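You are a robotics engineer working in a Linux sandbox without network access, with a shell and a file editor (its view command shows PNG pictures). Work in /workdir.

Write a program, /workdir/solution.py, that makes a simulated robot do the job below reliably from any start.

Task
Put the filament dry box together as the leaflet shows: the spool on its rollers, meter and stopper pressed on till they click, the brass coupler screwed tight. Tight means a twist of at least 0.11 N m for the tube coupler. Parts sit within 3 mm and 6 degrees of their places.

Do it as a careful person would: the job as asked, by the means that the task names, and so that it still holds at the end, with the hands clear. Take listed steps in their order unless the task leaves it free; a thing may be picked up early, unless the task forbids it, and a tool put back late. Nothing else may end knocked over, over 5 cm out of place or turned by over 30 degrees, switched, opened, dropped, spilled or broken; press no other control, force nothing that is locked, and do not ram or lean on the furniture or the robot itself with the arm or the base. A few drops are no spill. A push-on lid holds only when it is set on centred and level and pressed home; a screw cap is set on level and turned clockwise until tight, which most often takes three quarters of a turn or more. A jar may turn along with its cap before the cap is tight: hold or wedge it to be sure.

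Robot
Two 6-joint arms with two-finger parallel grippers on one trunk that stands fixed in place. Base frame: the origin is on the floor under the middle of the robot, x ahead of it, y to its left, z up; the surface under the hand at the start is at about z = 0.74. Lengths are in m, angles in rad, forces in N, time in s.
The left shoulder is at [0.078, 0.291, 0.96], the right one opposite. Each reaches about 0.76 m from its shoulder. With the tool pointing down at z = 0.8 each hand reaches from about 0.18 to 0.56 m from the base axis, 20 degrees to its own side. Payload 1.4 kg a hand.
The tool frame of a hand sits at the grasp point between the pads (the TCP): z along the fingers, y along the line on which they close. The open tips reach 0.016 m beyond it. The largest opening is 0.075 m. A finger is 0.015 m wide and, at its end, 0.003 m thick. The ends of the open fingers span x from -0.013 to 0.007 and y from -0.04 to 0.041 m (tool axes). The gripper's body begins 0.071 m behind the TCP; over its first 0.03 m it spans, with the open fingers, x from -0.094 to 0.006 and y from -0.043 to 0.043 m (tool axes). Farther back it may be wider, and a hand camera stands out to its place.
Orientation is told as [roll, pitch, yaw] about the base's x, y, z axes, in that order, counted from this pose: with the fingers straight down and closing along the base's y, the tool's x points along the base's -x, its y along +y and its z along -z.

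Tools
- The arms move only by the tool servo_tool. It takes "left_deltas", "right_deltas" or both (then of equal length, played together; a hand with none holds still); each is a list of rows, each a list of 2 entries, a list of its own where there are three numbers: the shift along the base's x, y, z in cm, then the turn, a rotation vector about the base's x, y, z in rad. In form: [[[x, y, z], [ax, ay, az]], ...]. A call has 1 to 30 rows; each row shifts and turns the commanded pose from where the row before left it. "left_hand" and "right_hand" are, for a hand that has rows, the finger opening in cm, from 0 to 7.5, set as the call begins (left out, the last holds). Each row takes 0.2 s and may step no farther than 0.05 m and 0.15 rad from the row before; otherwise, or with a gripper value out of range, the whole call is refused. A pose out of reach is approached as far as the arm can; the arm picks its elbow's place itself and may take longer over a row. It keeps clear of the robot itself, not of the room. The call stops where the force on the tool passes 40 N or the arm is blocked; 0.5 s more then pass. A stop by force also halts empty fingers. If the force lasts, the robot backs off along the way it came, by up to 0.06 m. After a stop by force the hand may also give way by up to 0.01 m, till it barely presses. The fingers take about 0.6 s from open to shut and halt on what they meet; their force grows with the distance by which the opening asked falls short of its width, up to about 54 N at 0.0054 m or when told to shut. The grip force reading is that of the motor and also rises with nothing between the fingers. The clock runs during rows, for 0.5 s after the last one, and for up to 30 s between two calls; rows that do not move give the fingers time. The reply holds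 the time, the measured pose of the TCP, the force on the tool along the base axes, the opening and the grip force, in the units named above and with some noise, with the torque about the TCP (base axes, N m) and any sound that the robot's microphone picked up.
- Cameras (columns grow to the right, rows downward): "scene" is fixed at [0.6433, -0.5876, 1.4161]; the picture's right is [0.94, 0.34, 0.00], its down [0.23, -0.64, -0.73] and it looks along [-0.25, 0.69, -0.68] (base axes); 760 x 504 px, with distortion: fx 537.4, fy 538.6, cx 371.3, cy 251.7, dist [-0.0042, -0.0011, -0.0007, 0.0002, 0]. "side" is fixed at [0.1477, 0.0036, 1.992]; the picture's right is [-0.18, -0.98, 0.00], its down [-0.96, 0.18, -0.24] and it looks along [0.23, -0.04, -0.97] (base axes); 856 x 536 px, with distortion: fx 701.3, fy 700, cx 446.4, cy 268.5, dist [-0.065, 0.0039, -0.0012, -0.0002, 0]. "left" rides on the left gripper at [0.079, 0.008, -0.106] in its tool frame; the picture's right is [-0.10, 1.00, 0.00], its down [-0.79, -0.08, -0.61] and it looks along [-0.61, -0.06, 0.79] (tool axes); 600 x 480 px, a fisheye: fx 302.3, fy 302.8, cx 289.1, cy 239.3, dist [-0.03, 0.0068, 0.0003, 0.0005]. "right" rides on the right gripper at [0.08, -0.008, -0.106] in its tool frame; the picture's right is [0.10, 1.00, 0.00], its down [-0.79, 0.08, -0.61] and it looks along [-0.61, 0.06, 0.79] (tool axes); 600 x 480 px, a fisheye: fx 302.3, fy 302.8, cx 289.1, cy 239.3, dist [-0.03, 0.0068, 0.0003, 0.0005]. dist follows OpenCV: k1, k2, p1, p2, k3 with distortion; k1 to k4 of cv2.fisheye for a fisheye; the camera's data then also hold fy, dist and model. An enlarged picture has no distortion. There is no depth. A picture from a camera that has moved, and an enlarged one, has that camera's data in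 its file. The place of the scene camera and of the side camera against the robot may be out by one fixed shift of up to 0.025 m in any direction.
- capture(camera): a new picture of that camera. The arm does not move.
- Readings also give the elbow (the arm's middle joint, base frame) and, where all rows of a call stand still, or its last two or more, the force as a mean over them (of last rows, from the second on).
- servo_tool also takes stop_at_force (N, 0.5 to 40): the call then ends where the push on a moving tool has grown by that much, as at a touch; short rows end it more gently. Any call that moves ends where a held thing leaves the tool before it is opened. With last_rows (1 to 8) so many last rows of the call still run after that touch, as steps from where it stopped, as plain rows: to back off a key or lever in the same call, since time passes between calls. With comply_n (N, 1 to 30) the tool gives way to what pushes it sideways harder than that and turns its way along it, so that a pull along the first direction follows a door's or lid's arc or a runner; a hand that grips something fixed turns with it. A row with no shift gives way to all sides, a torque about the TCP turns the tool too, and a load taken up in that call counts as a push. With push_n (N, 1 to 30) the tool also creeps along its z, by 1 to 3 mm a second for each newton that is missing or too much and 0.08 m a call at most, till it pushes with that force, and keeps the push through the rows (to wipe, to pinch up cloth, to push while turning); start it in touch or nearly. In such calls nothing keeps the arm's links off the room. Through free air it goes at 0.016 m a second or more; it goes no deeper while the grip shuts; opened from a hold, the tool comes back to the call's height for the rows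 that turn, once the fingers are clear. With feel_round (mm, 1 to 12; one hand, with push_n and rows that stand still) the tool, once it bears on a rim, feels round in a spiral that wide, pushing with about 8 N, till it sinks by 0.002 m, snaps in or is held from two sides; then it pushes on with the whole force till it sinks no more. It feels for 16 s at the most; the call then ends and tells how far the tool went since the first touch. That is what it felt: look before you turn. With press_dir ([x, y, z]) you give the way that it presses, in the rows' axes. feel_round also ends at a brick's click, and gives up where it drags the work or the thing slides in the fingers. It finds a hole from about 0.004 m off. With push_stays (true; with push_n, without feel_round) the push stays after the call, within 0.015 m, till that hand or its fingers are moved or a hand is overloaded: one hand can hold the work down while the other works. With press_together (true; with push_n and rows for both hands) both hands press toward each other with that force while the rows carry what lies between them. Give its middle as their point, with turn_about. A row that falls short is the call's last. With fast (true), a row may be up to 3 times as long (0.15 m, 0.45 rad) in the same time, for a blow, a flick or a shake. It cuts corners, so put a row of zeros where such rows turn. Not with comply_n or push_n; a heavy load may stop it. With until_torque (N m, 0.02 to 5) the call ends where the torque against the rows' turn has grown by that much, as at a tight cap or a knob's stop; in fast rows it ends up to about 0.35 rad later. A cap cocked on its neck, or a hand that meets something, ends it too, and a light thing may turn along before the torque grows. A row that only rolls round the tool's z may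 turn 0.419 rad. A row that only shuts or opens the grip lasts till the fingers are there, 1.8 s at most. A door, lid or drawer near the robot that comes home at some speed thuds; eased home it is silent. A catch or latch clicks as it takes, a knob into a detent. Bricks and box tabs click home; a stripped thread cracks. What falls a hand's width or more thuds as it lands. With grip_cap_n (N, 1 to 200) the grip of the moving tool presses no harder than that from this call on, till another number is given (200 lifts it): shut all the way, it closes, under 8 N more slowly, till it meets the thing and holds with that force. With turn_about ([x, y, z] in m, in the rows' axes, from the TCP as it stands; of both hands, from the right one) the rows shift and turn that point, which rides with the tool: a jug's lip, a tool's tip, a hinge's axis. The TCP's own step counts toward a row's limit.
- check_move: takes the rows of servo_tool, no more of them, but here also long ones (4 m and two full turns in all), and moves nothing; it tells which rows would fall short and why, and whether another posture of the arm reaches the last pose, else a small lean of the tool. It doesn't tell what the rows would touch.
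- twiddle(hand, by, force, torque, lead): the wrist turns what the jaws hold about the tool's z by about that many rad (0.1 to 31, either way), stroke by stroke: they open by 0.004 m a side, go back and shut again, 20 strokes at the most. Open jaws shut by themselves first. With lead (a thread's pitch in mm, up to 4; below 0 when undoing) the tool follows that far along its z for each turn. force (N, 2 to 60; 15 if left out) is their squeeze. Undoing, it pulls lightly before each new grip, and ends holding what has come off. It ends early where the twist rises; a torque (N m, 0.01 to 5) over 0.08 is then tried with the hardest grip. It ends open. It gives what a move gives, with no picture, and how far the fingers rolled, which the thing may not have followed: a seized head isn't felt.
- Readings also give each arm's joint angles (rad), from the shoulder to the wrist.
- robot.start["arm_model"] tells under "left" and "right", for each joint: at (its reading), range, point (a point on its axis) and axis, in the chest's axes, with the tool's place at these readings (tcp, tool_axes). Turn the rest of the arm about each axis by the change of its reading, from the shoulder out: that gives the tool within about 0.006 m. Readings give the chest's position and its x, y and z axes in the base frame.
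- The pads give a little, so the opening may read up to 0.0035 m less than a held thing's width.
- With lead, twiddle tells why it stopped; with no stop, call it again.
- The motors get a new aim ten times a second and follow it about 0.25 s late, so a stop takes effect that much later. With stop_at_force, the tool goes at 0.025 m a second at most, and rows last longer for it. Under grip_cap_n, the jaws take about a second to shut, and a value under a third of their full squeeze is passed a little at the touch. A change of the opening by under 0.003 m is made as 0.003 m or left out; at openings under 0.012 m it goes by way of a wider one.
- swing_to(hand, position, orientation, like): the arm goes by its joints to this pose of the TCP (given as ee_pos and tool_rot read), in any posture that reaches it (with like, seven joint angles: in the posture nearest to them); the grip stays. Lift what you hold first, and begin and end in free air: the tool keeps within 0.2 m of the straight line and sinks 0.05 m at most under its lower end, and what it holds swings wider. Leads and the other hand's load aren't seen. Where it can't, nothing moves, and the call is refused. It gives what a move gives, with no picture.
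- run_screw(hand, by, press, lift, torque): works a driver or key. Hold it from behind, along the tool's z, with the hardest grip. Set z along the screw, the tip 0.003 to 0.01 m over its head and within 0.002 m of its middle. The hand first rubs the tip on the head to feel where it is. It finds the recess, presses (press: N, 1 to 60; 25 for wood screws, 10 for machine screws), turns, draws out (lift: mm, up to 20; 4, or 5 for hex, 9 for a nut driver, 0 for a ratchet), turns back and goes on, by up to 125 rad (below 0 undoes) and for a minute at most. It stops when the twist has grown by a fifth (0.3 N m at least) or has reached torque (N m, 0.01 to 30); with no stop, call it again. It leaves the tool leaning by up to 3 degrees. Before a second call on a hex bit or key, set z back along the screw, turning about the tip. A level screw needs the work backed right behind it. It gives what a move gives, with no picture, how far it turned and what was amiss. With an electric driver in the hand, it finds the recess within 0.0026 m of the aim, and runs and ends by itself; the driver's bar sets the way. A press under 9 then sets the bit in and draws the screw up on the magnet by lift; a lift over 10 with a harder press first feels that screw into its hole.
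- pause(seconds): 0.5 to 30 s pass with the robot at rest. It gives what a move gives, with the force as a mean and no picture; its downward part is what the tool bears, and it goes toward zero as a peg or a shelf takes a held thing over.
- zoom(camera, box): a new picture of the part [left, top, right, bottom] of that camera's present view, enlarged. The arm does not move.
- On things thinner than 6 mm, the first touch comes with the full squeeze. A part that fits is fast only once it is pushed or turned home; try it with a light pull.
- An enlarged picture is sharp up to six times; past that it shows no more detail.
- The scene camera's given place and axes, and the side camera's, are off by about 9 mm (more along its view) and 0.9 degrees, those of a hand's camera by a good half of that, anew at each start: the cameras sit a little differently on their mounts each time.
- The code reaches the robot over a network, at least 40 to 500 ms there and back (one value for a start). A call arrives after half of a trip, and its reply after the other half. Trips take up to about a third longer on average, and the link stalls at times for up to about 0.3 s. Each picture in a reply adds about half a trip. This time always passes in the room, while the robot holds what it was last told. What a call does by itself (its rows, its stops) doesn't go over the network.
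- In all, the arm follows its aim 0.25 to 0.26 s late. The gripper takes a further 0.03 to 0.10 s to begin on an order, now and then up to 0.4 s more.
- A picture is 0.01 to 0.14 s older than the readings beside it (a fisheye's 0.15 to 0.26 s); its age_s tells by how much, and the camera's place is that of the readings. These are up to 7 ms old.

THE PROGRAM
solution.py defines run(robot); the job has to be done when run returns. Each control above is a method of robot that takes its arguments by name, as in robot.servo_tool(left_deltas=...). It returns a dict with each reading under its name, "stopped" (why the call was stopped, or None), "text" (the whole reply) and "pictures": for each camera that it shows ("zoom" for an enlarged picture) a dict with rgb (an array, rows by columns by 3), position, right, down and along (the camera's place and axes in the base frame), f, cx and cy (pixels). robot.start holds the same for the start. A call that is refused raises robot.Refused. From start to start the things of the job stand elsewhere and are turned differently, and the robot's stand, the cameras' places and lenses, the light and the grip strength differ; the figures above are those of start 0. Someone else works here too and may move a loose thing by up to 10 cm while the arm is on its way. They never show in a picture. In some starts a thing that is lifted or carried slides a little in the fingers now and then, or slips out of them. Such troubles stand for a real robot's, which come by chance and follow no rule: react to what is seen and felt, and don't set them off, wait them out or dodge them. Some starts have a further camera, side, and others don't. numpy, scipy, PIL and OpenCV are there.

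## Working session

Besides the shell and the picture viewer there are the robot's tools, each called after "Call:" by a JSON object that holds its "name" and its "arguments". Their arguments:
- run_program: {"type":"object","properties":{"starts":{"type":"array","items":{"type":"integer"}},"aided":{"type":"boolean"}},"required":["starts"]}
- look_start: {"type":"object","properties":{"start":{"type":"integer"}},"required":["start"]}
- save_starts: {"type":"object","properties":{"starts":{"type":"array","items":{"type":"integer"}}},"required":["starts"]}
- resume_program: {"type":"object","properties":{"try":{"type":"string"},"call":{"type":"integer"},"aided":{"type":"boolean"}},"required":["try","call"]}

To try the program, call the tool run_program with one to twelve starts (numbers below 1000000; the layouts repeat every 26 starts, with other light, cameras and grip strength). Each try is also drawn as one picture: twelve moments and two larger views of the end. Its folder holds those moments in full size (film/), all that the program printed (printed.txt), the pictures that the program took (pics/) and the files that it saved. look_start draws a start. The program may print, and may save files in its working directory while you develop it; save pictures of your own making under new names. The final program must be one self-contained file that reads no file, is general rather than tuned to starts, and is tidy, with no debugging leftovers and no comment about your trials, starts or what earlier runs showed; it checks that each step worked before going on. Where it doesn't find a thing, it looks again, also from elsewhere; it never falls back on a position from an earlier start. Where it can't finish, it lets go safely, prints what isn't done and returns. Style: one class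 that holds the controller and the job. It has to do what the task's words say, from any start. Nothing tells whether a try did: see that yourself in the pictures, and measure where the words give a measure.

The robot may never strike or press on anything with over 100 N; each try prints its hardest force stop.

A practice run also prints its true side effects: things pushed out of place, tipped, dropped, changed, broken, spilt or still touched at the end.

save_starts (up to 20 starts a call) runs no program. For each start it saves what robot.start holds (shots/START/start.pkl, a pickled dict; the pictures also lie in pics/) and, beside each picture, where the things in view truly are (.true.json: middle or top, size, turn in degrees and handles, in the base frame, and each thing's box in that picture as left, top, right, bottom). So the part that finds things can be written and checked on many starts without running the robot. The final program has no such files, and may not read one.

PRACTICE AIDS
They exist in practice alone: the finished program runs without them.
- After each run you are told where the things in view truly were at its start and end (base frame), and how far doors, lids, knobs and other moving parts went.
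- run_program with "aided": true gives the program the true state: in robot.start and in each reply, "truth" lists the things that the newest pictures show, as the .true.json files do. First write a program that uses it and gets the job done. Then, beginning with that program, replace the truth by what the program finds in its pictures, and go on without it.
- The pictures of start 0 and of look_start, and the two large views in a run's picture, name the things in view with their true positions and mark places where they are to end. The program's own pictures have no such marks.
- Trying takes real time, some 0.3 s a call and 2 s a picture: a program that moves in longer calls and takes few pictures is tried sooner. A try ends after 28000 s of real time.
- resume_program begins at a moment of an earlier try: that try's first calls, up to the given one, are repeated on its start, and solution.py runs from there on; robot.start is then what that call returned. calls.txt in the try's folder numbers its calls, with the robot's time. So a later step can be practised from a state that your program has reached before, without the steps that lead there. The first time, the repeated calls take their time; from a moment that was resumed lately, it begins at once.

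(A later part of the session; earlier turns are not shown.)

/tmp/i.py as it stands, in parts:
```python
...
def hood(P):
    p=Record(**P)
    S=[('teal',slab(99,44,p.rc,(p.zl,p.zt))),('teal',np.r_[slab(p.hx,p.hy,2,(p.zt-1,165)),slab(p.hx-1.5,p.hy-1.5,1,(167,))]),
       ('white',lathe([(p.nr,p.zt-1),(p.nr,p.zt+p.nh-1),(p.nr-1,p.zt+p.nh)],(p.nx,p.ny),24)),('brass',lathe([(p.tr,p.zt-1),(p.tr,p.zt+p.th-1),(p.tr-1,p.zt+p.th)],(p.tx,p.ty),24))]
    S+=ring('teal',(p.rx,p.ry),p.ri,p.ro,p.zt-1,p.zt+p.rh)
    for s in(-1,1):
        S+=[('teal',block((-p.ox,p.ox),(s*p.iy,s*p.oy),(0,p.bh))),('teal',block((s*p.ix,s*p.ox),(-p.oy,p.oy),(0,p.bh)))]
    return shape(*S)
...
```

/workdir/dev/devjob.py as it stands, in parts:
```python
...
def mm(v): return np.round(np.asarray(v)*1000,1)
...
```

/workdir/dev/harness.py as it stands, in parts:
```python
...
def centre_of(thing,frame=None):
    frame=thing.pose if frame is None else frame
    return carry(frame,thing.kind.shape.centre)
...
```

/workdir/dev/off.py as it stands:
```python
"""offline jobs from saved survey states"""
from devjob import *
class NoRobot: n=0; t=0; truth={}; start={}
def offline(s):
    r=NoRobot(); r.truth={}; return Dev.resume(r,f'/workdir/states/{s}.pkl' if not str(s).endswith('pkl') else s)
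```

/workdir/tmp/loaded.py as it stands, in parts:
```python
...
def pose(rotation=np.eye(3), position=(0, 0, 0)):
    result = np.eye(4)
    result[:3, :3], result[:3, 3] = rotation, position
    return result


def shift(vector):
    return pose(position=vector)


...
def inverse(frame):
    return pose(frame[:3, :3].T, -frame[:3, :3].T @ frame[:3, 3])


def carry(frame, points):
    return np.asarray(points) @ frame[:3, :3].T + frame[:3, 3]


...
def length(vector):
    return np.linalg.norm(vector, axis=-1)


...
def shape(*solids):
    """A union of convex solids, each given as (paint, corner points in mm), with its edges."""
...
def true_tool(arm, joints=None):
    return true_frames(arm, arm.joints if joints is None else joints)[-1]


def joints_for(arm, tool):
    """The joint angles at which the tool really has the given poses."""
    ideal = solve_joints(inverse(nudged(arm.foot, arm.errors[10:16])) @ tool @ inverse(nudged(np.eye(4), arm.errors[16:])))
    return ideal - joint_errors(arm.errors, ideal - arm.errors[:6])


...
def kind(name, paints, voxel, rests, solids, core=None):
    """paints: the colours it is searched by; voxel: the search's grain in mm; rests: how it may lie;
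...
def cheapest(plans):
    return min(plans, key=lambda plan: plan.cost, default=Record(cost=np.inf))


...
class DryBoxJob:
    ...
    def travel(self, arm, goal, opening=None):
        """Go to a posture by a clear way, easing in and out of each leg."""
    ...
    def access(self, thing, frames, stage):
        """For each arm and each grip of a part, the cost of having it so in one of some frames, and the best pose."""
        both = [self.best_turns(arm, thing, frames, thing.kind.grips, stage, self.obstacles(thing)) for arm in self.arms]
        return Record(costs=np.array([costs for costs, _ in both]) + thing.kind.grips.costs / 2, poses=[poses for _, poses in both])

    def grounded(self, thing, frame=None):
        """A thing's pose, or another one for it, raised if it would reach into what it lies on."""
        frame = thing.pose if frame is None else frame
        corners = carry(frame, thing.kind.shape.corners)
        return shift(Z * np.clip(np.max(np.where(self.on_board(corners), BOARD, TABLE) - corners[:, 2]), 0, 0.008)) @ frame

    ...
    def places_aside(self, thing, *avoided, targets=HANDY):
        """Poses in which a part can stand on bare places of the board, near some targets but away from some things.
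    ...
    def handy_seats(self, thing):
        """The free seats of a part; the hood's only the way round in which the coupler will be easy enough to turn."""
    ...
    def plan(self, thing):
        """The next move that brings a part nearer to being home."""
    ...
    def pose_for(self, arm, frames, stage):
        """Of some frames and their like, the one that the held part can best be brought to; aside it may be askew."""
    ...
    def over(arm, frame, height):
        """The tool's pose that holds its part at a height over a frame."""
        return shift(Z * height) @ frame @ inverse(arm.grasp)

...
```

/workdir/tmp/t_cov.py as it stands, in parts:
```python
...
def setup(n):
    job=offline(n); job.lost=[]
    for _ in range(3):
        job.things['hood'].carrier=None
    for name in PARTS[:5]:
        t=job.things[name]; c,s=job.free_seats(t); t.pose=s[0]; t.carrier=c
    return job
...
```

Call:
{"name": "run_program", "arguments": {"starts": [106,110,0,1,13,14,17,19,21,22], "aided": true}}

```text
start 106: the program ran to its end; ended at 990 s after 503 calls; force stops 0; side effects: none; picture: runs/039_start106/film.png
truly, at the start (base frame, m): roller base middle [0.49, 0.0, 0.76], turned -90.0 degrees; spool roller middle [0.434, -0.288, 0.754], turned -63.0 degrees; desiccant cartridge middle [0.605, -0.006, 0.775], turned 165.0 degrees; spool roller middle [0.385, -0.176, 0.759], turned -172.0 degrees; desiccant cartridge middle [0.293, -0.129, 0.773], turned -120.0 degrees; sample spool middle [0.54, -0.2, 0.809], turned -90.0 degrees; clear hood middle [0.376, 0.259, 0.828], turned 4.0 degrees; humidity meter middle [0.327, 0.027, 0.754], turned 113.0 degrees; outlet stopper middle [0.54, 0.278, 0.754], turned 123.0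 degrees; tube coupler middle [0.32, 0.088, 0.755], turned 81.0 degrees; blue t-shirt middle [0.488, -0.499, 0.777], its own corners (two of the hem, then the upper outer ends) [[0.464, -0.528, 0.745], [0.475, -0.469, 0.745], [0.458, -0.41, 0.745], [0.534, -0.545, 0.745]], the middle of its top edge [0.502, -0.472, 0.804], 19% lying open; shirt basket middle [0.48, -0.49, 0.77], turned -90.0 degrees; roller rest middle [0.384, -0.195, 0.752], turned -90.0 degrees; dry box kit board middle [0.46, 0.0, 0.743], turned -90.0 degrees; folded blue t-shirt middle [0.455, 0.445, 0.771], turned -89.0 degrees; spool cradle middle [0.54, -0.2, 0.753], turned -90.0 degrees
truly, at the end (base frame, m): roller base middle [0.483, 0.002, 0.76], turned -88.0 degrees; spool roller middle [0.485, -0.035, 0.768], turned -88.0 degrees; desiccant cartridge middle [0.481, 0.08, 0.783], turned 91.0 degrees; spool roller middle [0.483, 0.038, 0.768], turned 92.0 degrees; desiccant cartridge middle [0.486, -0.076, 0.783], turned -89.0 degrees; sample spool middle [0.483, 0.002, 0.825], turned 92.0 degrees; clear hood middle [0.483, 0.003, 0.837], turned 92.0 degrees; humidity meter middle [0.327, 0.027, 0.754], turned 113.0 degrees; outlet stopper middle [0.54, 0.278, 0.754], turned 123.0 degrees; tube coupler middle [0.32, 0.088, 0.755], turned 81.0 degrees; dry box kit board middle [0.46, 0.0, 0.743], turned -90.0 degrees; roller rest middle [0.387, -0.194, 0.752], turned -90.0 degrees; spool cradle middle [0.541, -0.2, 0.753], turned -90.0 degrees; blue t-shirt middle [0.488, -0.499, 0.777], its own corners (two of the hem, then the upper outer ends) [[0.464, -0.528, 0.745], [0.475, -0.469, 0.745], [0.458, -0.41, 0.745], [0.534, -0.545, 0.745]], the middle of its top edge [0.502, -0.472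, 0.804], 19% lying open; shirt basket middle [0.48, -0.49, 0.77], turned -90.0 degrees; dry box leaflet middle [0.787, 0.013, 0.873], turned -91.0 degrees

start 110: the program ran to its end; ended at 811 s after 381 calls; force stops 0; side effects: dry stopper on the floor; picture: runs/039_start110/film.png
truly, at the start (base frame, m): roller base middle [0.456, -0.152, 0.76], turned -90.0 degrees; spool roller middle [0.344, -0.408, 0.758], turned 137.0 degrees; desiccant cartridge middle [0.296, -0.207, 0.775], turned 45.0 degrees; spool roller middle [0.417, -0.322, 0.756], turned -177.0 degrees; desiccant cartridge middle [0.332, -0.092, 0.775], turned -51.0 degrees; sample spool middle [0.4, -0.476, 0.792], turned 140.0 degrees; clear hood middle [0.422, 0.07, 0.829], turned 137.0 degrees; humidity meter middle [0.54, -0.088, 0.754], turned 79.0 degrees; outlet stopper middle [0.29, 0.089, 0.754], turned -50.0 degrees; tube coupler middle [0.278, 0.024, 0.755], turned -177.0 degrees; roller rest middle [0.349, -0.347, 0.752], turned -90.0 degrees; dry box kit board middle [0.426, -0.152, 0.743], turned -90.0 degrees; spool cradle middle [0.505, -0.352, 0.753], turned -90.0 degrees; folded blue t-shirt middle [0.405, 0.295, 0.771], turned -89.0 degrees; folded blue t-shirt middle [0.415, 0.3, 0.75], turned -91.0 degrees
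truly, at the end (base frame, m): roller base middle [0.455, -0.152, 0.76], turned -90.0 degrees; spool roller middle [0.456, -0.115, 0.768], turned 90.0 degrees; desiccant cartridge middle [0.455, -0.073, 0.783], turned -90.0 degrees; spool roller middle [0.455, -0.188, 0.768], turned -90.0 degrees; desiccant cartridge middle [0.455, -0.23, 0.783], turned -90.0 degrees; sample spool middle [0.454, -0.152, 0.825], turned 90.0 degrees; clear hood middle [0.454, -0.151, 0.837], turned 90.0 degrees; humidity meter middle [0.349, -0.169, 0.754], turned 120.0 degrees; outlet stopper middle [0.813, 0.538, 0.008], turned 47.0 degrees; tube coupler middle [0.278, 0.025, 0.755], turned -177.0 degrees; dry box kit board middle [0.426, -0.152, 0.743], turned -90.0 degrees; roller rest middle [0.349, -0.346, 0.752], turned -90.0 degrees; spool cradle middle [0.506, -0.352, 0.753], turned -90.0 degrees; dry box leaflet middle [0.714, -0.042, 0.873], turned -97.0 degrees; folded blue t-shirt middle [0.403, 0.304, 0.771], turned -88.0 degrees; folded blue t-shirt middle [0.415, 0.3, 0.75], turned -91.0 degrees

start 0: the program ran to its end; ended at 726 s after 375 calls; force stops 0; side effects: none; picture: runs/039_start0/film.png
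truly, at the start (base frame, m): roller base middle [0.49, -0.05, 0.76], turned -90.0 degrees; spool roller middle [0.379, -0.318, 0.756], turned -105.0 degrees; desiccant cartridge middle [0.601, -0.12, 0.775], turned -166.0 degrees; spool roller middle [0.384, -0.276, 0.759], turned -90.0 degrees; desiccant cartridge middle [0.413, 0.071, 0.775], turned -9.0 degrees; sample spool middle [0.54, -0.25, 0.809], turned -90.0 degrees; clear hood middle [0.485, 0.155, 0.829], turned 0.0 degrees; humidity meter middle [0.296, -0.262, 0.752], turned -25.0 degrees; outlet stopper middle [0.583, -0.058, 0.754], turned 7.0 degrees; tube coupler middle [0.363, -0.029, 0.755], turned -176.0 degrees; roller rest middle [0.384, -0.245, 0.752], turned -90.0 degrees; dry box kit board middle [0.46, -0.05, 0.743], turned -90.0 degrees; spool cradle middle [0.54, -0.25, 0.753], turned -90.0 degrees; folded blue t-shirt middle [0.455, 0.395, 0.771], turned -89.0 degrees; folded blue t-shirt middle [0.465, 0.399, 0.75], turned -91.0 degrees
truly, at the end (base frame, m): roller base middle [0.494, -0.048, 0.76], turned -89.0 degrees; spool roller middle [0.495, -0.085, 0.768], turned -89.0 degrees; desiccant cartridge middle [0.492, 0.03, 0.783], turned -89.0 degrees; spool roller middle [0.494, -0.012, 0.768], turned -89.0 degrees; desiccant cartridge middle [0.495, -0.126, 0.783], turned -90.0 degrees; sample spool middle [0.495, -0.048, 0.825], turned 91.0 degrees; clear hood middle [0.494, -0.047, 0.837], turned 91.0 degrees; humidity meter middle [0.296, -0.262, 0.752], turned -25.0 degrees; outlet stopper middle [0.329, 0.042, 0.754], turned 60.0 degrees; tube coupler middle [0.363, -0.029, 0.755], turned -176.0 degrees; dry box kit board middle [0.46, -0.05, 0.743], turned -90.0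 degrees; roller rest middle [0.384, -0.245, 0.752], turned -90.0 degrees; spool cradle middle [0.54, -0.25, 0.753], turned -90.0 degrees; folded blue t-shirt middle [0.455, 0.395, 0.771], turned -89.0 degrees; dry box leaflet middle [0.751, -0.115, 0.873], turned -95.0 degrees; folded blue t-shirt middle [0.465, 0.399, 0.75], turned -91.0 degrees

start 1: the program ran to its end; ended at 1396 s after 561 calls; force stops 1, the hardest at 47 N; side effects: club pile was pushed out of place; picture: runs/039_start1/film.png
truly, at the start (base frame, m): roller base middle [0.443, 0.008, 0.76], turned -89.0 degrees; spool roller middle [0.35, -0.192, 0.758], turned 84.0 degrees; desiccant cartridge middle [0.535, -0.031, 0.775], turned -39.0 degrees; spool roller middle [0.363, -0.267, 0.756], turned -100.0 degrees; desiccant cartridge middle [0.218, -0.053, 0.751], turned 44.0 degrees; sample spool middle [0.451, -0.317, 0.8], turned 51.0 degrees; clear hood middle [0.464, 0.2, 0.829], turned -4.0 degrees; humidity meter middle [0.282, 0.122, 0.754], turned -3.0 degrees; outlet stopper middle [0.53, 0.104, 0.754], turned -149.0 degrees; tube coupler middle [0.292, 0.019, 0.755], turned -153.0 degrees; roller rest middle [0.34, -0.189, 0.752], turned -90.0 degrees; dry box kit board middle [0.413, 0.008, 0.743], turned -89.0 degrees; spool cradle middle [0.497, -0.182, 0.753], turned -89.0 degrees; folded blue t-shirt middle [0.405, 0.445, 0.771], turned -89.0 degrees; folded blue t-shirt middle [0.415, 0.45, 0.75], turned -91.0 degrees
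truly, at the end (base frame, m): roller base middle [0.446, -0.006, 0.76], turned -91.0 degrees; spool roller middle [0.446, 0.031, 0.768], turned 89.0 degrees; desiccant cartridge middle [0.445, -0.083, 0.783], turned -91.0 degrees; spool roller middle [0.445, -0.042, 0.768], turned -91.0 degrees; desiccant cartridge middle [0.448, 0.073, 0.783], turned 89.0 degrees; sample spool middle [0.444, -0.006, 0.825], turned 89.0 degrees; clear hood middle [0.507, 0.185, 0.79], turned 3.0 degrees; humidity meter middle [0.221, 0.039, 0.748], turned -73.0 degrees; outlet stopper middle [0.532, 0.094, 0.754], turned -158.0 degrees; tube coupler middle [0.293, 0.018, 0.755], turned -153.0 degrees; folded blue t-shirt middle [0.419, 0.461, 0.771], turned -87.0 degrees; folded blue t-shirt middle [0.424, 0.505, 0.75], turned -88.0 degrees; blue t-shirt middle [0.438, -0.502, 0.777], its own corners (two of the hem, then the upper outer ends) [[0.414, -0.531, 0.745], [0.425, -0.472, 0.745], [0.408, -0.412, 0.745], [0.484, -0.547, 0.745]], the middle of its top edge [0.452, -0.475, 0.804], 19% lying open; shirt basket middle [0.43, -0.492, 0.77], turned -90.0 degrees; roller rest middle [0.339, -0.19, 0.752], turned -90.0 degrees

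start 13: the program ran to its end; ended at 598 s after 287 calls; force stops 0; side effects: none; picture: runs/039_start13/film.png
truly, at the start (base frame, m): roller base middle [0.437, 0.079, 0.76], turned 91.0 degrees; spool roller middle [0.418, -0.252, 0.754], turned -167.0 degrees; desiccant cartridge middle [0.548, 0.09, 0.775], turned 150.0 degrees; spool roller middle [0.287, -0.153, 0.758], turned -83.0 degrees; desiccant cartridge middle [0.295, 0.287, 0.775], turned -148.0 degrees; sample spool middle [0.49, -0.15, 0.809], turned -90.0 degrees; clear hood middle [0.435, 0.255, 0.829], turned 0.0 degrees; humidity meter middle [0.423, -0.092, 0.754], turned -92.0 degrees; outlet stopper middle [0.268, 0.009, 0.754], turned -7.0 degrees; tube coupler middle [0.249, 0.186, 0.752], turned -67.0 degrees; blue t-shirt middle [0.438, -0.449, 0.777], its own corners (two of the hem, then the upper outer ends) [[0.414, -0.478, 0.745], [0.425, -0.419, 0.745], [0.408, -0.36, 0.745], [0.484, -0.495, 0.745]], the middle of its top edge [0.452, -0.422, 0.804], 19% lying open; shirt basket middle [0.43, -0.44, 0.77], turned -90.0 degrees; folded blue t-shirt middle [0.405, 0.495, 0.771], turned -89.0 degrees; dry box kit board middle [0.41, 0.05, 0.743], turned -90.0 degrees; roller rest middle [0.334, -0.145, 0.752], turned -90.0 degrees; folded blue t-shirt middle [0.415, 0.5, 0.75], turned -91.0 degrees
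truly, at the end (base frame, m): roller base middle [0.439, 0.079, 0.76], turned 91.0 degrees; spool roller middle [0.44, 0.043, 0.768], turned -89.0 degrees; desiccant cartridge middle [0.438, 0.157, 0.783], turned 91.0 degrees; spool roller middle [0.439, 0.116, 0.768], turned -89.0 degrees; desiccant cartridge middle [0.44, 0.002, 0.783], turned 91.0 degrees; sample spool middle [0.438, 0.079, 0.825], turned -89.0 degrees; clear hood middle [0.44, 0.079, 0.837], turned -89.0 degrees; humidity meter middle [0.423, -0.092, 0.754], turned -92.0 degrees; outlet stopper middle [0.268, 0.009, 0.754], turned -7.0 degrees; tube coupler middle [0.25, 0.186, 0.752], turned -67.0 degrees; dry box kit board middle [0.41, 0.05, 0.743], turned -90.0 degrees; blue t-shirt middle [0.438, -0.449, 0.777], its own corners (two of the hem, then the upper outer ends) [[0.414, -0.478, 0.745], [0.425, -0.419, 0.745], [0.408, -0.36, 0.745], [0.484, -0.495, 0.745]], the middle of its top edge [0.452, -0.422, 0.804], 19% lying open; roller rest middle [0.334, -0.145, 0.752], turned -90.0 degrees; shirt basket middle [0.43, -0.44, 0.77], turned -90.0 degrees; spool cradle middle [0.49, -0.15, 0.753], turned -90.0 degrees; dry box leaflet middle [0.72, 0.077, 0.873], turned -89.0 degrees

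start 14: the program ran to its end; ended at 783 s after 337 calls; force stops 0; side effects: none; picture: runs/039_start14/film.png
truly, at the start (base frame, m): roller base middle [0.418, 0.008, 0.76], turned -175.0 degrees; spool roller middle [0.307, -0.29, 0.753], turned 6.0 degrees; desiccant cartridge middle [0.273, 0.072, 0.775], turned -26.0 degrees; spool roller middle [0.228, -0.264, 0.755], turned 159.0 degrees; desiccant cartridge middle [0.403, 0.106, 0.775], turned -29.0 degrees; sample spool middle [0.441, -0.197, 0.809], turned -89.0 degrees; clear hood middle [0.392, 0.231, 0.829], turned 10.0 degrees; humidity meter middle [0.199, 0.22, 0.753], turned -8.0 degrees; outlet stopper middle [0.218, 0.02, 0.754], turned 31.0 degrees; tube coupler middle [0.271, 0.125, 0.755], turned 80.0 degrees; roller rest middle [0.286, -0.194, 0.752], turned -89.0 degrees; dry box kit board middle [0.357, 0.001, 0.743], turned -89.0 degrees; spool cradle middle [0.441, -0.197, 0.753], turned -89.0 degrees; folded blue t-shirt middle [0.355, 0.445, 0.771], turned -89.0 degrees; folded blue t-shirt middle [0.365, 0.45, 0.75], turned -91.0 degrees; dry box leaflet middle [0.677, 0.069, 0.873], turned -85.0 degrees
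truly, at the end (base frame, m): roller base middle [0.419, 0.008, 0.76], turned -174.0 degrees; spool roller middle [0.455, 0.012, 0.768], turned -174.0 degrees; desiccant cartridge middle [0.496, 0.016, 0.783], turned -175.0 degrees; spool roller middle [0.382, 0.005, 0.768], turned -174.0 degrees; desiccant cartridge middle [0.341, 0.0, 0.783], turned 6.0 degrees; sample spool middle [0.419, 0.008, 0.825], turned 6.0 degrees; clear hood middle [0.375, 0.196, 0.79], turned -4.0 degrees; humidity meter middle [0.198, 0.22, 0.753], turned -8.0 degrees; outlet stopper middle [0.218, 0.02, 0.754], turned 31.0 degrees; tube coupler middle [0.271, 0.125, 0.755], turned 80.0 degrees; folded blue t-shirt middle [0.355, 0.445, 0.771], turned -89.0 degrees; blue t-shirt middle [0.388, -0.499, 0.777], its own corners (two of the hem, then the upper outer ends) [[0.364, -0.528, 0.745], [0.375, -0.469, 0.745], [0.358, -0.41, 0.745], [0.434, -0.545, 0.745]], the middle of its top edge [0.402, -0.472, 0.804], 19% lying open; folded blue t-shirt middle [0.365, 0.45, 0.75], turned -91.0 degrees; shirt basket middle [0.38, -0.49, 0.77], turned -90.0 degrees; roller rest middle [0.286, -0.194, 0.752], turned -89.0 degrees; spool cradle middle [0.442, -0.197, 0.753], turned -89.0 degrees

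start 17: the program ran to its end; ended at 601 s after 304 calls; force stops 0; side effects: none; picture: runs/039_start17/film.png
truly, at the start (base frame, m): roller base middle [0.446, -0.18, 0.76], turned -88.0 degrees; spool roller middle [0.422, -0.342, 0.756], turned 164.0 degrees; desiccant cartridge middle [0.25, -0.246, 0.772], turned -54.0 degrees; spool roller middle [0.376, -0.48, 0.753], turned 15.0 degrees; desiccant cartridge middle [0.538, -0.094, 0.775], turned -155.0 degrees; sample spool middle [0.504, -0.378, 0.809], turned -88.0 degrees; clear hood middle [0.433, 0.025, 0.829], turned 2.0 degrees; humidity meter middle [0.254, 0.059, 0.753], turned -87.0 degrees; outlet stopper middle [0.273, -0.125, 0.754], turned -75.0 degrees; tube coupler middle [0.505, -0.043, 0.755], turned 76.0 degrees; roller rest middle [0.348, -0.378, 0.752], turned -88.0 degrees; dry box kit board middle [0.416, -0.181, 0.743], turned -88.0 degrees; spool cradle middle [0.504, -0.378, 0.753], turned -88.0 degrees; folded blue t-shirt middle [0.405, 0.295, 0.771], turned -89.0 degrees; folded blue t-shirt middle [0.415, 0.3, 0.75], turned -91.0 degrees
truly, at the end (base frame, m): roller base middle [0.45, -0.179, 0.76], turned -88.0 degrees; spool roller middle [0.447, -0.143, 0.768], turned 92.0 degrees; desiccant cartridge middle [0.447, -0.101, 0.783], turned -88.0 degrees; spool roller middle [0.451, -0.216, 0.768], turned 92.0 degrees; desiccant cartridge middle [0.453, -0.257, 0.783], turned -87.0 degrees; sample spool middle [0.45, -0.179, 0.825], turned 92.0 degrees; clear hood middle [0.45, -0.178, 0.837], turned -87.0 degrees; humidity meter middle [0.253, 0.059, 0.753], turned -86.0 degrees; outlet stopper middle [0.273, -0.125, 0.754], turned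 -75.0 degrees; tube coupler middle [0.505, -0.043, 0.755], turned 77.0 degrees; dry box kit board middle [0.416, -0.181, 0.743], turned -88.0 degrees; spool cradle middle [0.503, -0.377, 0.753], turned -88.0 degrees; roller rest middle [0.348, -0.378, 0.752], turned -88.0 degrees; dry box leaflet middle [0.716, -0.162, 0.873], turned -84.0 degrees; folded blue t-shirt middle [0.405, 0.295, 0.771], turned -89.0 degrees; folded blue t-shirt middle [0.415, 0.3, 0.75], turned -91.0 degrees

start 19: the program ran to its end; ended at 882 s after 354 calls; force stops 0; side effects: none; picture: runs/039_start19/film.png
truly, at the start (base frame, m): roller base middle [0.385, -0.014, 0.76], turned -76.0 degrees; spool roller middle [0.284, -0.216, 0.759], turned -90.0 degrees; desiccant cartridge middle [0.5, 0.052, 0.775], turned 99.0 degrees; spool roller middle [0.284, -0.276, 0.759], turned -90.0 degrees; desiccant cartridge middle [0.483, -0.123, 0.775], turned -1.0 degrees; sample spool middle [0.366, -0.37, 0.8], turned -90.0 degrees; clear hood middle [0.385, 0.155, 0.829], turned 0.0 degrees; humidity meter middle [0.205, -0.308, 0.753], turned 30.0 degrees; outlet stopper middle [0.366, 0.233, 0.754], turned -3.0 degrees; tube coupler middle [0.314, 0.242, 0.753], turned 152.0 degrees; folded blue t-shirt middle [0.355, 0.395, 0.771], turned -89.0 degrees; folded blue t-shirt middle [0.365, 0.399, 0.75], turned -91.0 degrees; dry box kit board middle [0.36, -0.05, 0.743], turned -90.0 degrees; roller rest middle [0.284, -0.245, 0.752], turned -90.0 degrees; spool cradle middle [0.44, -0.25, 0.753], turned -90.0 degrees; dry box leaflet middle [0.683, 0.0, 0.873], turned -85.0 degrees
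truly, at the end (base frame, m): roller base middle [0.385, -0.01, 0.76], turned -77.0 degrees; spool roller middle [0.394, -0.045, 0.768], turned -77.0 degrees; desiccant cartridge middle [0.404, -0.086, 0.783], turned 104.0 degrees; spool roller middle [0.377, 0.026, 0.768], turned -77.0 degrees; desiccant cartridge middle [0.366, 0.065, 0.783], turned 103.0 degrees; sample spool middle [0.386, -0.01, 0.825], turned 103.0 degrees; clear hood middle [0.366, 0.154, 0.805], turned 8.0 degrees; humidity meter middle [0.204, -0.308, 0.753], turned 30.0 degrees; outlet stopper middle [0.364, 0.279, 0.748], turned 5.0 degrees; tube coupler middle [0.314, 0.243, 0.753], turned 152.0 degrees; folded blue t-shirt middle [0.355, 0.395, 0.771], turned -89.0 degrees; blue t-shirt middle [0.388, -0.554, 0.776], its own corners (two of the hem, then the upper outer ends) [[0.364, -0.583, 0.745], [0.374, -0.524, 0.745], [0.358, -0.465, 0.745], [0.434, -0.599, 0.745]], the middle of its top edge [0.402, -0.527, 0.803], 19% lying open; shirt basket middle [0.38, -0.545, 0.77], turned -90.0 degrees; folded blue t-shirt middle [0.365, 0.399, 0.75], turned -91.0 degrees; roller rest middle [0.284, -0.247, 0.752], turned -90.0 degrees; spool cradle middle [0.44, -0.25, 0.753], turned -90.0 degrees

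start 21: the program ran to its end; ended at 530 s after 281 calls; force stops 0; side effects: none; picture: runs/039_start21/film.png
truly, at the start (base frame, m): roller base middle [0.44, -0.1, 0.76], turned -90.0 degrees; spool roller middle [0.399, -0.392, 0.753], turned -137.0 degrees; desiccant cartridge middle [0.556, -0.291, 0.775], turned 9.0 degrees; spool roller middle [0.341, -0.395, 0.754], turned -15.0 degrees; desiccant cartridge middle [0.527, -0.128, 0.775], turned 83.0 degrees; sample spool middle [0.49, -0.3, 0.809], turned -90.0 degrees; clear hood middle [0.435, 0.105, 0.829], turned 0.0 degrees; humidity meter middle [0.271, -0.029, 0.754], turned 150.0 degrees; outlet stopper middle [0.246, 0.089, 0.748], turned -123.0 degrees; tube coupler middle [0.457, 0.034, 0.755], turned -18.0 degrees; dry box kit board middle [0.41, -0.1, 0.743], turned -90.0 degrees; roller rest middle [0.334, -0.295, 0.752], turned -90.0 degrees; spool cradle middle [0.49, -0.3, 0.753], turned -90.0 degrees; folded blue t-shirt middle [0.405, 0.345, 0.771], turned -89.0 degrees; folded blue t-shirt middle [0.415, 0.349, 0.75], turned -91.0 degrees; dry box leaflet middle [0.705, -0.175, 0.873], turned -89.0 degrees
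truly, at the end (base frame, m): roller base middle [0.44, -0.1, 0.76], turned -90.0 degrees; spool roller middle [0.44, -0.136, 0.768], turned -90.0 degrees; desiccant cartridge middle [0.441, -0.022, 0.783], turned 90.0 degrees; spool roller middle [0.441, -0.063, 0.768], turned -90.0 degrees; desiccant cartridge middle [0.441, -0.177, 0.783], turned 90.0 degrees; sample spool middle [0.44, -0.1, 0.825], turned 90.0 degrees; clear hood middle [0.44, -0.099, 0.837], turned -90.0 degrees; humidity meter middle [0.271, -0.029, 0.754], turned 150.0 degrees; outlet stopper middle [0.246, 0.089, 0.748], turned -123.0 degrees; tube coupler middle [0.457, 0.034, 0.755], turned -18.0 degrees; dry box kit board middle [0.41, -0.1, 0.743], turned -90.0 degrees; roller rest middle [0.334, -0.295, 0.752], turned -90.0 degrees; spool cradle middle [0.49, -0.3, 0.753], turned -90.0 degrees; folded blue t-shirt middle [0.405, 0.345, 0.771], turned -89.0 degrees; folded blue t-shirt middle [0.415, 0.349, 0.75], turned -91.0 degrees; dry box leaflet middle [0.705, -0.175, 0.873], turned -89.0 degrees

start 22: the program ran to its end; ended at 814 s after 348 calls; force stops 0; side effects: none; picture: runs/039_start22/film.png
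truly, at the start (base frame, m): roller base middle [0.454, -0.126, 0.76], turned -9.0 degrees; spool roller middle [0.293, -0.44, 0.753], turned 31.0 degrees; desiccant cartridge middle [0.493, -0.252, 0.775], turned 121.0 degrees; spool roller middle [0.427, -0.488, 0.75], turned 90.0 degrees; desiccant cartridge middle [0.248, -0.145, 0.775], turned -4.0 degrees; sample spool middle [0.463, -0.358, 0.809], turned -93.0 degrees; clear hood middle [0.442, 0.056, 0.829], turned 54.0 degrees; humidity meter middle [0.394, -0.293, 0.754], turned -98.0 degrees; outlet stopper middle [0.264, -0.271, 0.754], turned -121.0 degrees; tube coupler middle [0.306, 0.072, 0.755], turned 162.0 degrees; roller rest middle [0.307, -0.346, 0.752], turned -93.0 degrees; dry box kit board middle [0.393, -0.155, 0.743], turned -93.0 degrees; spool cradle middle [0.463, -0.358, 0.753], turned -93.0 degrees; folded blue t-shirt middle [0.405, 0.295, 0.771], turned -89.0 degrees; folded blue t-shirt middle [0.415, 0.299, 0.75], turned -91.0 degrees; dry box leaflet middle [0.694, -0.151, 0.873], turned -88.0 degrees
truly, at the end (base frame, m): roller base middle [0.451, -0.127, 0.76], turned -8.0 degrees; spool roller middle [0.487, -0.132, 0.768], turned 172.0 degrees; desiccant cartridge middle [0.528, -0.138, 0.783], turned 171.0 degrees; spool roller middle [0.415, -0.121, 0.768], turned 172.0 degrees; desiccant cartridge middle [0.374, -0.115, 0.783], turned -9.0 degrees; sample spool middle [0.451, -0.125, 0.825], turned 172.0 degrees; clear hood middle [0.468, 0.029, 0.794], turned 51.0 degrees; humidity meter middle [0.394, -0.293, 0.754], turned -98.0 degrees; outlet stopper middle [0.264, -0.271, 0.754], turned -121.0 degrees; tube coupler middle [0.306, 0.072, 0.755], turned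 162.0 degrees; roller rest middle [0.307, -0.346, 0.752], turned -93.0 degrees; folded blue t-shirt middle [0.405, 0.295, 0.771], turned -89.0 degrees; blue t-shirt middle [0.438, -0.649, 0.777], its own corners (two of the hem, then the upper outer ends) [[0.414, -0.678, 0.745], [0.425, -0.619, 0.745], [0.408, -0.56, 0.745], [0.484, -0.695, 0.745]], the middle of its top edge [0.452, -0.622, 0.804], 19% lying open; shirt basket middle [0.43, -0.64, 0.77], turned -90.0 degrees; folded blue t-shirt middle [0.415, 0.299, 0.75], turned -91.0 degrees; spool cradle middle [0.463, -0.358, 0.753], turned -93.0 degrees
```

```bash
cd /workdir; cp bak/final_038.py solution.py; for s in 106 110 0 13 17 21 1 14 19 22; do echo "== $s"; awk '/DROPPED|NO TOPPLE/{p=1} p' runs/039_start$s/log.txt | grep -E "DROPPED|TOPPLE|found|TAKE|Trying|Giving|MOVED|HOOD|!!|Error" | cut -c1-170 | uniq -f2 | head -22; done
```

```text
== 106
[438 868s] DROPPED 0.525964327692322
[446 879s]   found [384.2 229.7 791.2] z-axis [-0.48, -0.88, -0.01] [([0.373, 0.232, 0.79], 90)]
[446 879s] TAKE hood left cost 1.26 width 44 tilt 40 to base
HOOD DONE [([-1.0, 0.0, 91.5], 180.0, 0)] [([-0.0, 0.0, 79.5], 180.0, 41)]
== 110
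[286 596s] DROPPED 0.35817955438043375
[287 601s]   MOVED stopper to [813. 538.   8.] from [[734.0, 527.0, 9.0]]
[294 612s]   found [404.9  53.8 792.6] z-axis [-0.66, -0.75, 0.04] [([0.4, 0.053, 0.794], 88)]
[294 612s] TAKE hood left cost 4.16 width 44 tilt 38 to board
[316 682s] TAKE hood right cost 1.01 width 44 tilt 35 to base
HOOD DONE [([-1.0, -1.0, 91.5], 180.0, 0)] [([0.0, -1.0, 79.5], 180.0, 42)]
== 0
[291 546s] DROPPED 0.581260222181021
[299 564s]   found [446.7 239.5 828.5] z-axis [0.01, 0.15, 0.99] [([0.453, 0.243, 0.829], 9)]
[299 564s] TAKE hood left cost 3.23 width 44 tilt 4 to board
[319 624s] TAKE hood right cost 1.24 width 44 tilt 40 to base
HOOD DONE [([-1.0, 0.0, 91.5], 180.0, 0)] [([0.0, 1.0, 79.5], 180.0, 23)]
== 13
[234 482s] DROPPED -0.5632430424649226
[242 497s]   found [432.6 278.2 786. ] z-axis [-0.03, 1.0, -0.01] [([0.447, 0.274, 0.79], 90)]
[242 497s] TAKE hood left cost 4.03 width 44 tilt 30 to base
Trying again: the hood lies otherwise than it seemed.
[245 520s] TAKE hood left cost 4.03 width 44 tilt 30 to base
HOOD DONE [([-0.0, -1.0, 91.5], -180.0, 0)] [([0.0, 1.0, 79.5], -180.0, 23)]
== 17
== 21
== 1
[408 884s] DROPPED -0.5391382626636899
[416 902s]   found [439.1 211.  789. ] z-axis [0.18, 0.98, -0.01] [([0.417, 0.212, 0.79], 90)]
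[416 902s] TAKE hood left cost 4.05 width 44 tilt 30 to base
[425 941s]   MOVED hood to [420. 198. 790.] from [[418.0, 208.0, 790.0]]
[426 942s]   MOVED hood to [421. 192. 790.] from [[420.0, 198.0, 790.0]]
[430 948s]   MOVED hood to [427. 215. 820.] from [[421.0, 192.0, 790.0]]
[430 948s]   !! ['stops so far: 1, the hardest at 47 N', 'stopped in row 1 (left hand): the force on the tool passed its limit at 47 N (the readings are from after the st
[431 949s]   MOVED hood to [423. 178. 814.] from [[427.0, 215.0, 820.0]]
Trying again: the left arm was stopped (stopped in row 1 (left hand): the force on the tool passed its limit at 47 N (the readings are from after the stop); the commanded
[434 954s] TAKE hood left cost 4.95 width 44 tilt 31 to base
Trying again: the hood is not where it was.
[455 1024s]   found [418.  177.7 814.7] z-axis [0.05, 0.92, -0.39] [([0.422, 0.177, 0.813], 119)]
[455 1024s] TAKE hood left cost 9.00 width 44 tilt 33 to base
[460 1060s]   MOVED hood to [423. 161. 816.] from [[422.0, 177.0, 813.0]]
Trying again: the hood was missed by the fingers.
[480 1101s]   found [417.7 160.2 800.6] z-axis [0.0, 0.95, -0.3] [([0.421, 0.161, 0.816], 124)]
[480 1101s] TAKE hood left cost 8.88 width 44 tilt 27 to base
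Trying again: the hood is not where it was.
[526 1277s]   found [415.8 154.2 807.3] z-axis [0.01, 0.93, -0.37] [([0.421, 0.161, 0.816], 124)]
[526 1277s] TAKE hood left cost 9.23 width 44 tilt 32 to base
Trying again: the hood is not where it was.
[539 1326s]   found [417.2 146.3 778.7] z-axis [0.01, 0.96, -0.29] [([0.42, 0.16, 0.816], 125)]
== 14
[264 501s] DROPPED 0.5765804148694335
[272 511s]   found [368.4 200.9 791.2] z-axis [-0.08, -1.0, 0.01] [([0.375, 0.196, 0.79], 90)]
Trying again: the hood can't be grasped as it seems to lie.
[280 545s]   found [367.2 200.6 791.3] z-axis [-0.08, -1.0, 0.01] [([0.375, 0.196, 0.79], 90)]
Trying again: the hood can't be grasped as it seems to lie.
[288 575s]   found [368.2 200.9 791.5] z-axis [-0.08, -1.0, 0.01] [([0.375, 0.196, 0.79], 90)]
Trying again: the hood can't be grasped as it seems to lie.
[296 602s]   found [368.2 200.5 791.7] z-axis [-0.08, -1.0, 0.0] [([0.375, 0.196, 0.79], 90)]
Trying again: the hood can't be grasped as it seems to lie.
[304 631s]   found [370.5 201.9 791.3] z-axis [-0.08, -1.0, 0.0] [([0.375, 0.196, 0.79], 90)]
Trying again: the hood can't be grasped as it seems to lie.
[312 662s]   found [371.7 200.8 792.2] z-axis [-0.08, -1.0, -0.0] [([0.375, 0.196, 0.79], 90)]
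Trying again: the hood can't be grasped as it seems to lie.
[320 694s]   found [371.8 200.7 789.7] z-axis [-0.08, -1.0, 0.0] [([0.375, 0.196, 0.79], 90)]
Trying again: the hood can't be grasped as it seems to lie.
[328 726s]   found [370.8 201.8 788.8] z-axis [-0.08, -1.0, 0.0] [([0.375, 0.196, 0.79], 90)]
Trying again: the hood can't be grasped as it seems to lie.
[336 757s]   found [370.1 201.8 790.8] z-axis [-0.08, -1.0, -0.0] [([0.375, 0.196, 0.79], 90)]
Trying again: the hood can't be grasped as it seems to lie.
Giving up: the hood could not be fitted.
== 19
[280 505s] DROPPED 0.5752570884556175
[288 520s]   found [374.  154.4 806.3] z-axis [0.14, -0.97, 0.2] [([0.366, 0.154, 0.805], 79)]
Trying again: the hood can't be grasped as it seems to lie.
[296 568s]   found [374.3 152.6 808. ] z-axis [0.13, -0.97, 0.18] [([0.366, 0.154, 0.805], 79)]
Trying again: the hood can't be grasped as it seems to lie.
[304 608s]   found [374.3 152.9 801.4] z-axis [0.14, -0.97, 0.21] [([0.366, 0.154, 0.805], 79)]
Trying again: the hood can't be grasped as it seems to lie.
[312 650s]   found [375.  150.1 802.9] z-axis [0.14, -0.97, 0.2] [([0.366, 0.154, 0.805], 79)]
Trying again: the hood can't be grasped as it seems to lie.
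[320 689s]   found [374.9 152.3 804.6] z-axis [0.14, -0.97, 0.2] [([0.366, 0.154, 0.805], 79)]
Trying again: the hood can't be grasped as it seems to lie.
[329 740s]   found [374.5 151.4 798.7] z-axis [0.14, -0.97, 0.18] [([0.366, 0.154, 0.805], 79)]
Trying again: the hood can't be grasped as it seems to lie.
[337 769s]   found [375.3 153.1 802.3] z-axis [0.14, -0.97, 0.2] [([0.366, 0.154, 0.805], 79)]
Trying again: the hood can't be grasped as it seems to lie.
[345 806s]   found [373.7 152.4 803.6] z-axis [0.14, -0.97, 0.19] [([0.366, 0.154, 0.805], 79)]
Trying again: the hood can't be grasped as it seems to lie.
[353 847s]   found [376.2 153.  802.4] z-axis [0.14, -0.97, 0.2] [([0.366, 0.154, 0.805], 79)]
Trying again: the hood can't be grasped as it seems to lie.
Giving up: the hood could not be fitted.
== 22
[275 480s] DROPPED 0.3677538660273388
[283 493s]   found [457.6  36.3 791.3] z-axis [0.8, -0.6, 0.02] [([0.468, 0.029, 0.794], 89)]
Trying again: the hood can't be grasped as it seems to lie.
[291 533s]   found [488.1  76.5 792.2] z-axis [0.79, -0.61, 0.02] [([0.468, 0.029, 0.794], 89)]
Trying again: the hood can't be grasped as it seems to lie.
[299 569s]   found [457.5  35.9 793. ] z-axis [0.79, -0.61, 0.01] [([0.468, 0.029, 0.794], 89)]
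Trying again: the hood can't be grasped as it seems to lie.
[307 605s]   found [456.3  35.3 789.7] z-axis [0.79, -0.61, 0.02] [([0.468, 0.029, 0.794], 89)]
Trying again: the hood can't be grasped as it seems to lie.
[315 637s]   found [457.5  35.5 794.6] z-axis [0.79, -0.61, 0.02] [([0.468, 0.029, 0.794], 89)]
Trying again: the hood can't be grasped as it seems to lie.
[323 675s]   found [457.3  35.5 793.5] z-axis [0.79, -0.61, 0.01] [([0.468, 0.029, 0.794], 89)]
Trying again: the hood can't be grasped as it seems to lie.
[331 710s]   found [457.7  35.7 793.9] z-axis [0.79, -0.61, 0.01] [([0.468, 0.029, 0.794], 89)]
Trying again: the hood can't be grasped as it seems to lie.
[339 749s]   found [456.9  38.1 796.3] z-axis [0.78, -0.62, 0.01] [([0.468, 0.029, 0.794], 89)]
Trying again: the hood can't be grasped as it seems to lie.
[347 784s]   found [457.2  36.5 794.4] z-axis [0.79, -0.61, 0.03] [([0.468, 0.029, 0.794], 89)]
Trying again: the hood can't be grasped as it seems to lie.
Giving up: the hood could not be fitted.
```

```bash
cd /workdir; cat > tmp/t_route.py <<'EOF'
import sys; sys.path[:0]=['/workdir/dev','/workdir/tmp']
from t_cov import *
for n in range(int(sys.argv[1]),25,2):
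    job=setup(n); hood=job.things['hood']; job.fetching=lambda: cheapest([])
    for name in FASTENED: job.things[name].pose=shift(-Z)@job.things[name].pose
    for leg in range(3):
        p=job.plan(hood); arm=p.arm; P0=job.grounded(hood)
        tool=shift(Z*LIFT)@P0@p.grip; arm.joints=joints_for(arm,tool); arm.grasp=inverse(p.grip); arm.held=hood; arm.width=arm.opening=p.width; hood.pose=tool@arm.grasp
        if p.carrier is job.board: place=job.pose_for(arm,[job.board.pose@p.seat],'take'); goal=job.over(arm,place,LIFT)
        else: place=job.pose_for(arm,[p.carrier.pose@p.seat],'seat'); goal=job.over(arm,place,hood.kind.looks[0])
        rec=[]; job.drive=lambda arm,path,**k: rec.append(np.array(path))
        job.travel(arm,joints_for(arm,goal)); H=true_tool(arm,np.r_[[arm.joints],rec[0]])@arm.grasp
        tilt=np.arccos(np.clip(H[:,2,2],-1,1))/DEG; v=length(np.diff(H[:,:2,3],axis=0))/.2; h=(H[:,2,3]-BOARD)*1000
        k=np.argmax(h>80) if h.max()>80 else 0
        print(n,arm.name,p.carrier.name,f'grip {np.arccos(-tool[2,2])/DEG:.0f} w{p.width*1000:.0f} rows {len(H)} maxtilt {tilt.max():.0f} maxh {h.max():.0f} vmax {v.max():.2f} | at80: row {k} tilt {tilt[k]:.0f} v {v[k]:.2f} aside {length(H[k,:2,3]-H[0,:2,3])*1000:.0f}',flush=True)
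        arm.held=None; hood.pose=place
        if p.carrier is not job.board: break
EOF
export OMP_NUM_THREADS=1; (python3 tmp/t_route.py 0 > tmp/c0.txt 2>&1 &) ; python3 tmp/t_route.py 1 > tmp/c1.txt 2>&1; sleep 10; cat tmp/c0.txt tmp/c1.txt | sort -n
```

```text
0 left base grip 51 w44 rows 31 maxtilt 10 maxh 205 vmax 0.09 | at80: row 4 tilt 3 v 0.09 aside 42
1 left base grip 34 w44 rows 28 maxtilt 13 maxh 196 vmax 0.11 | at80: row 2 tilt 5 v 0.05 aside 34
2 left base grip 49 w44 rows 31 maxtilt 13 maxh 207 vmax 0.10 | at80: row 5 tilt 6 v 0.10 aside 59
3 left base grip 45 w44 rows 20 maxtilt 1 maxh 153 vmax 0.09 | at80: row 3 tilt 1 v 0.03 aside 14
3 left board grip 1 w44 rows 37 maxtilt 1 maxh 64 vmax 0.04 | at80: row 0 tilt 1 v 0.02 aside 0
4 left base grip 40 w44 rows 32 maxtilt 10 maxh 189 vmax 0.08 | at80: row 5 tilt 0 v 0.08 aside 44
5 left base grip 35 w44 rows 37 maxtilt 12 maxh 189 vmax 0.08 | at80: row 5 tilt 4 v 0.05 aside 46
6 right base grip 30 w44 rows 18 maxtilt 2 maxh 168 vmax 0.19 | at80: row 3 tilt 1 v 0.08 aside 27
7 left base grip 49 w14 rows 29 maxtilt 4 maxh 189 vmax 0.14 | at80: row 4 tilt 2 v 0.09 aside 56
8 left base grip 41 w44 rows 30 maxtilt 9 maxh 204 vmax 0.10 | at80: row 4 tilt 3 v 0.10 aside 42
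9 left base grip 50 w44 rows 26 maxtilt 3 maxh 165 vmax 0.08 | at80: row 4 tilt 0 v 0.01 aside 12
9 left board grip 15 w14 rows 13 maxtilt 2 maxh 31 vmax 0.05 | at80: row 0 tilt 1 v 0.02 aside 0
10 right base grip 45 w44 rows 19 maxtilt 1 maxh 196 vmax 0.25 | at80: row 3 tilt 1 v 0.02 aside 21
11 left base grip 50 w44 rows 33 maxtilt 13 maxh 202 vmax 0.10 | at80: row 5 tilt 3 v 0.06 aside 28
12 right base grip 30 w44 rows 20 maxtilt 3 maxh 156 vmax 0.12 | at80: row 4 tilt 2 v 0.08 aside 46
13 left base grip 26 w44 rows 33 maxtilt 8 maxh 188 vmax 0.09 | at80: row 4 tilt 1 v 0.01 aside 14
14 left base grip 33 w44 rows 23 maxtilt 3 maxh 159 vmax 0.16 | at80: row 4 tilt 2 v 0.07 aside 27
15 left base grip 35 w44 rows 33 maxtilt 12 maxh 184 vmax 0.09 | at80: row 3 tilt 6 v 0.06 aside 32
16 right base grip 40 w44 rows 21 maxtilt 4 maxh 166 vmax 0.14 | at80: row 3 tilt 0 v 0.09 aside 32
17 right base grip 24 w44 rows 23 maxtilt 3 maxh 188 vmax 0.13 | at80: row 3 tilt 0 v 0.07 aside 32
18 left base grip 28 w44 rows 17 maxtilt 2 maxh 157 vmax 0.10 | at80: row 3 tilt 1 v 0.09 aside 30
19 left base grip 35 w44 rows 50 maxtilt 45 maxh 171 vmax 0.06 | at80: row 4 tilt 3 v 0.03 aside 8
20 right base grip 50 w44 rows 25 maxtilt 7 maxh 166 vmax 0.12 | at80: row 3 tilt 5 v 0.08 aside 46
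21 right base grip 35 w44 rows 20 maxtilt 5 maxh 188 vmax 0.14 | at80: row 2 tilt 3 v 0.01 aside 8
22 right base grip 30 w14 rows 22 maxtilt 3 maxh 175 vmax 0.16 | at80: row 5 tilt 1 v 0.02 aside 6
23 left base grip 40 w44 rows 28 maxtilt 7 maxh 195 vmax 0.11 | at80: row 4 tilt 1 v 0.02 aside 5
24 right base grip 50 w44 rows 20 maxtilt 4 maxh 188 vmax 0.13 | at80: row 3 tilt 1 v 0.02 aside 22
```

```bash
cd /workdir; cat > tmp/t_why.py <<'EOF'
import sys,glob; sys.path[:0]=['/workdir/dev','/workdir/tmp']
from off import *
for s in sys.argv[1:]:
    f=sorted(glob.glob(f'/workdir/runs/039_start{s}/state_hood*.pkl'))[0]; job=offline(f); hood=job.things['hood']; job.lost=[]; job.unseen=[]
    print('==',s,mm(centre_of(hood)).round(),hood.pose[:3,2].round(2),{n:mm(job.things[n].pose[:2,3]).round().tolist() for n in('base',*FASTENED)})
    tk=job.access(hood,[job.grounded(hood)],'take'); st=job.access(hood,job.handy_seats(hood),'seat')
    print('take',[np.flatnonzero(np.isfinite(c)).tolist() for c in tk.costs]); print('seat',[np.flatnonzero(np.isfinite(c)).tolist() for c in st.costs])
    pl=job.places_aside(hood,targets=ALL_OVER); print(len(pl),'places')
    S=[job.access(hood,[p],'take') for p in pl]
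    for p,a in zip(pl,S):
        if p[2,2]<.5: print('  ',mm(carry(p,hood.kind.shape.centre)[:2]).round(),p[:3,2].round(1),'from take',round((a.costs+tk.costs).min(),1),'to seat',round((a.costs+st.costs).min(),1),'to upright',round(min((a.costs+b.costs).min() for q,b in zip(pl,S) if q[2,2]>.5),1))
EOF
OMP_NUM_THREADS=1 python3 tmp/t_why.py 14 19 22 | cut -c1-260
```

```text
== 14 [368. 201. 791.] [-0.1 -1.   0. ] {'base': [415.0, 13.0], 'stopper': [213.0, 25.0], 'meter': [193.0, 225.0], 'coupler': [265.0, 130.0]}
take [[95, 103], []]
seat [[0, 1, 2, 3, 4, 21, 22, 23, 24, 25, 42, 43, 44, 45, 46, 63, 64, 65, 66, 67, 84, 85, 86, 87, 88, 89, 90, 91], [0, 1, 2, 15, 16, 17, 18, 19, 20, 21, 22, 23, 36, 37, 38, 39, 40, 41, 42, 43, 44, 45, 46, 63, 64, 65, 66, 67, 84, 85, 86, 87, 88, 89, 90, 91]]
27 places
   [409. 172.] [-0.1 -1.  -0. ] from take 3.6 to seat inf to upright inf
   [394. 186.] [ 0.6 -0.8 -0. ] from take inf to seat inf to upright inf
   [394. 186.] [ 1.  -0.1 -0. ] from take inf to seat 10.9 to upright inf
   [394. 171.] [ 0.1  1.  -0. ] from take inf to seat 4.0 to upright 1.2
   [393. 216.] [ 0.1  1.  -0. ] from take inf to seat 4.0 to upright 1.8
   [378. 201.] [-0.6  0.8 -0. ] from take inf to seat inf to upright 1.4
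   [423. 202.] [-0.6  0.8 -0. ] from take inf to seat inf to upright 1.2
   [364. 186.] [-1.   0.1 -0. ] from take inf to seat inf to upright inf
   [409. 186.] [-1.   0.1 -0. ] from take inf to seat 4.7 to upright 4.7
== 19 [374. 154. 806.] [ 0.1 -1.   0.2] {'base': [392.0, -10.0], 'stopper': [374.0, 234.0], 'meter': [210.0, -310.0], 'coupler': [322.0, 243.0]}
take [[88], [20]]
seat [[0, 1, 2, 16, 17, 18, 19, 20, 21, 22, 23, 37, 38, 39, 40, 41, 42, 43, 44, 45, 46, 63, 64, 65, 66, 67, 86, 87, 90, 91], [0, 1, 2, 3, 4, 5, 21, 22, 23, 24, 25, 26, 42, 43, 59, 60, 61, 62, 63, 64, 80, 81, 82, 83, 86, 87, 90, 91]]
8 places
== 22 [458.  36. 791.] [ 0.8 -0.6  0. ] {'base': [447.0, -121.0], 'stopper': [261.0, -270.0], 'meter': [392.0, -289.0], 'coupler': [297.0, 74.0]}
take [[], [93, 94, 95]]
seat [[84, 85, 86, 87, 88, 89, 90, 91], [0, 1, 2, 15, 16, 17, 18, 19, 20, 21, 22, 23, 36, 37, 38, 39, 40, 41, 42, 43, 44, 45, 46, 47, 63, 64, 65, 66, 67, 68, 85, 86, 87, 89, 90, 91]]
18 places
   [439.  58.] [-0.1  1.  -0. ] from take inf to seat 5.0 to upright 1.2
   [439.  43.] [ 0.1 -1.  -0. ] from take inf to seat inf to upright inf
```

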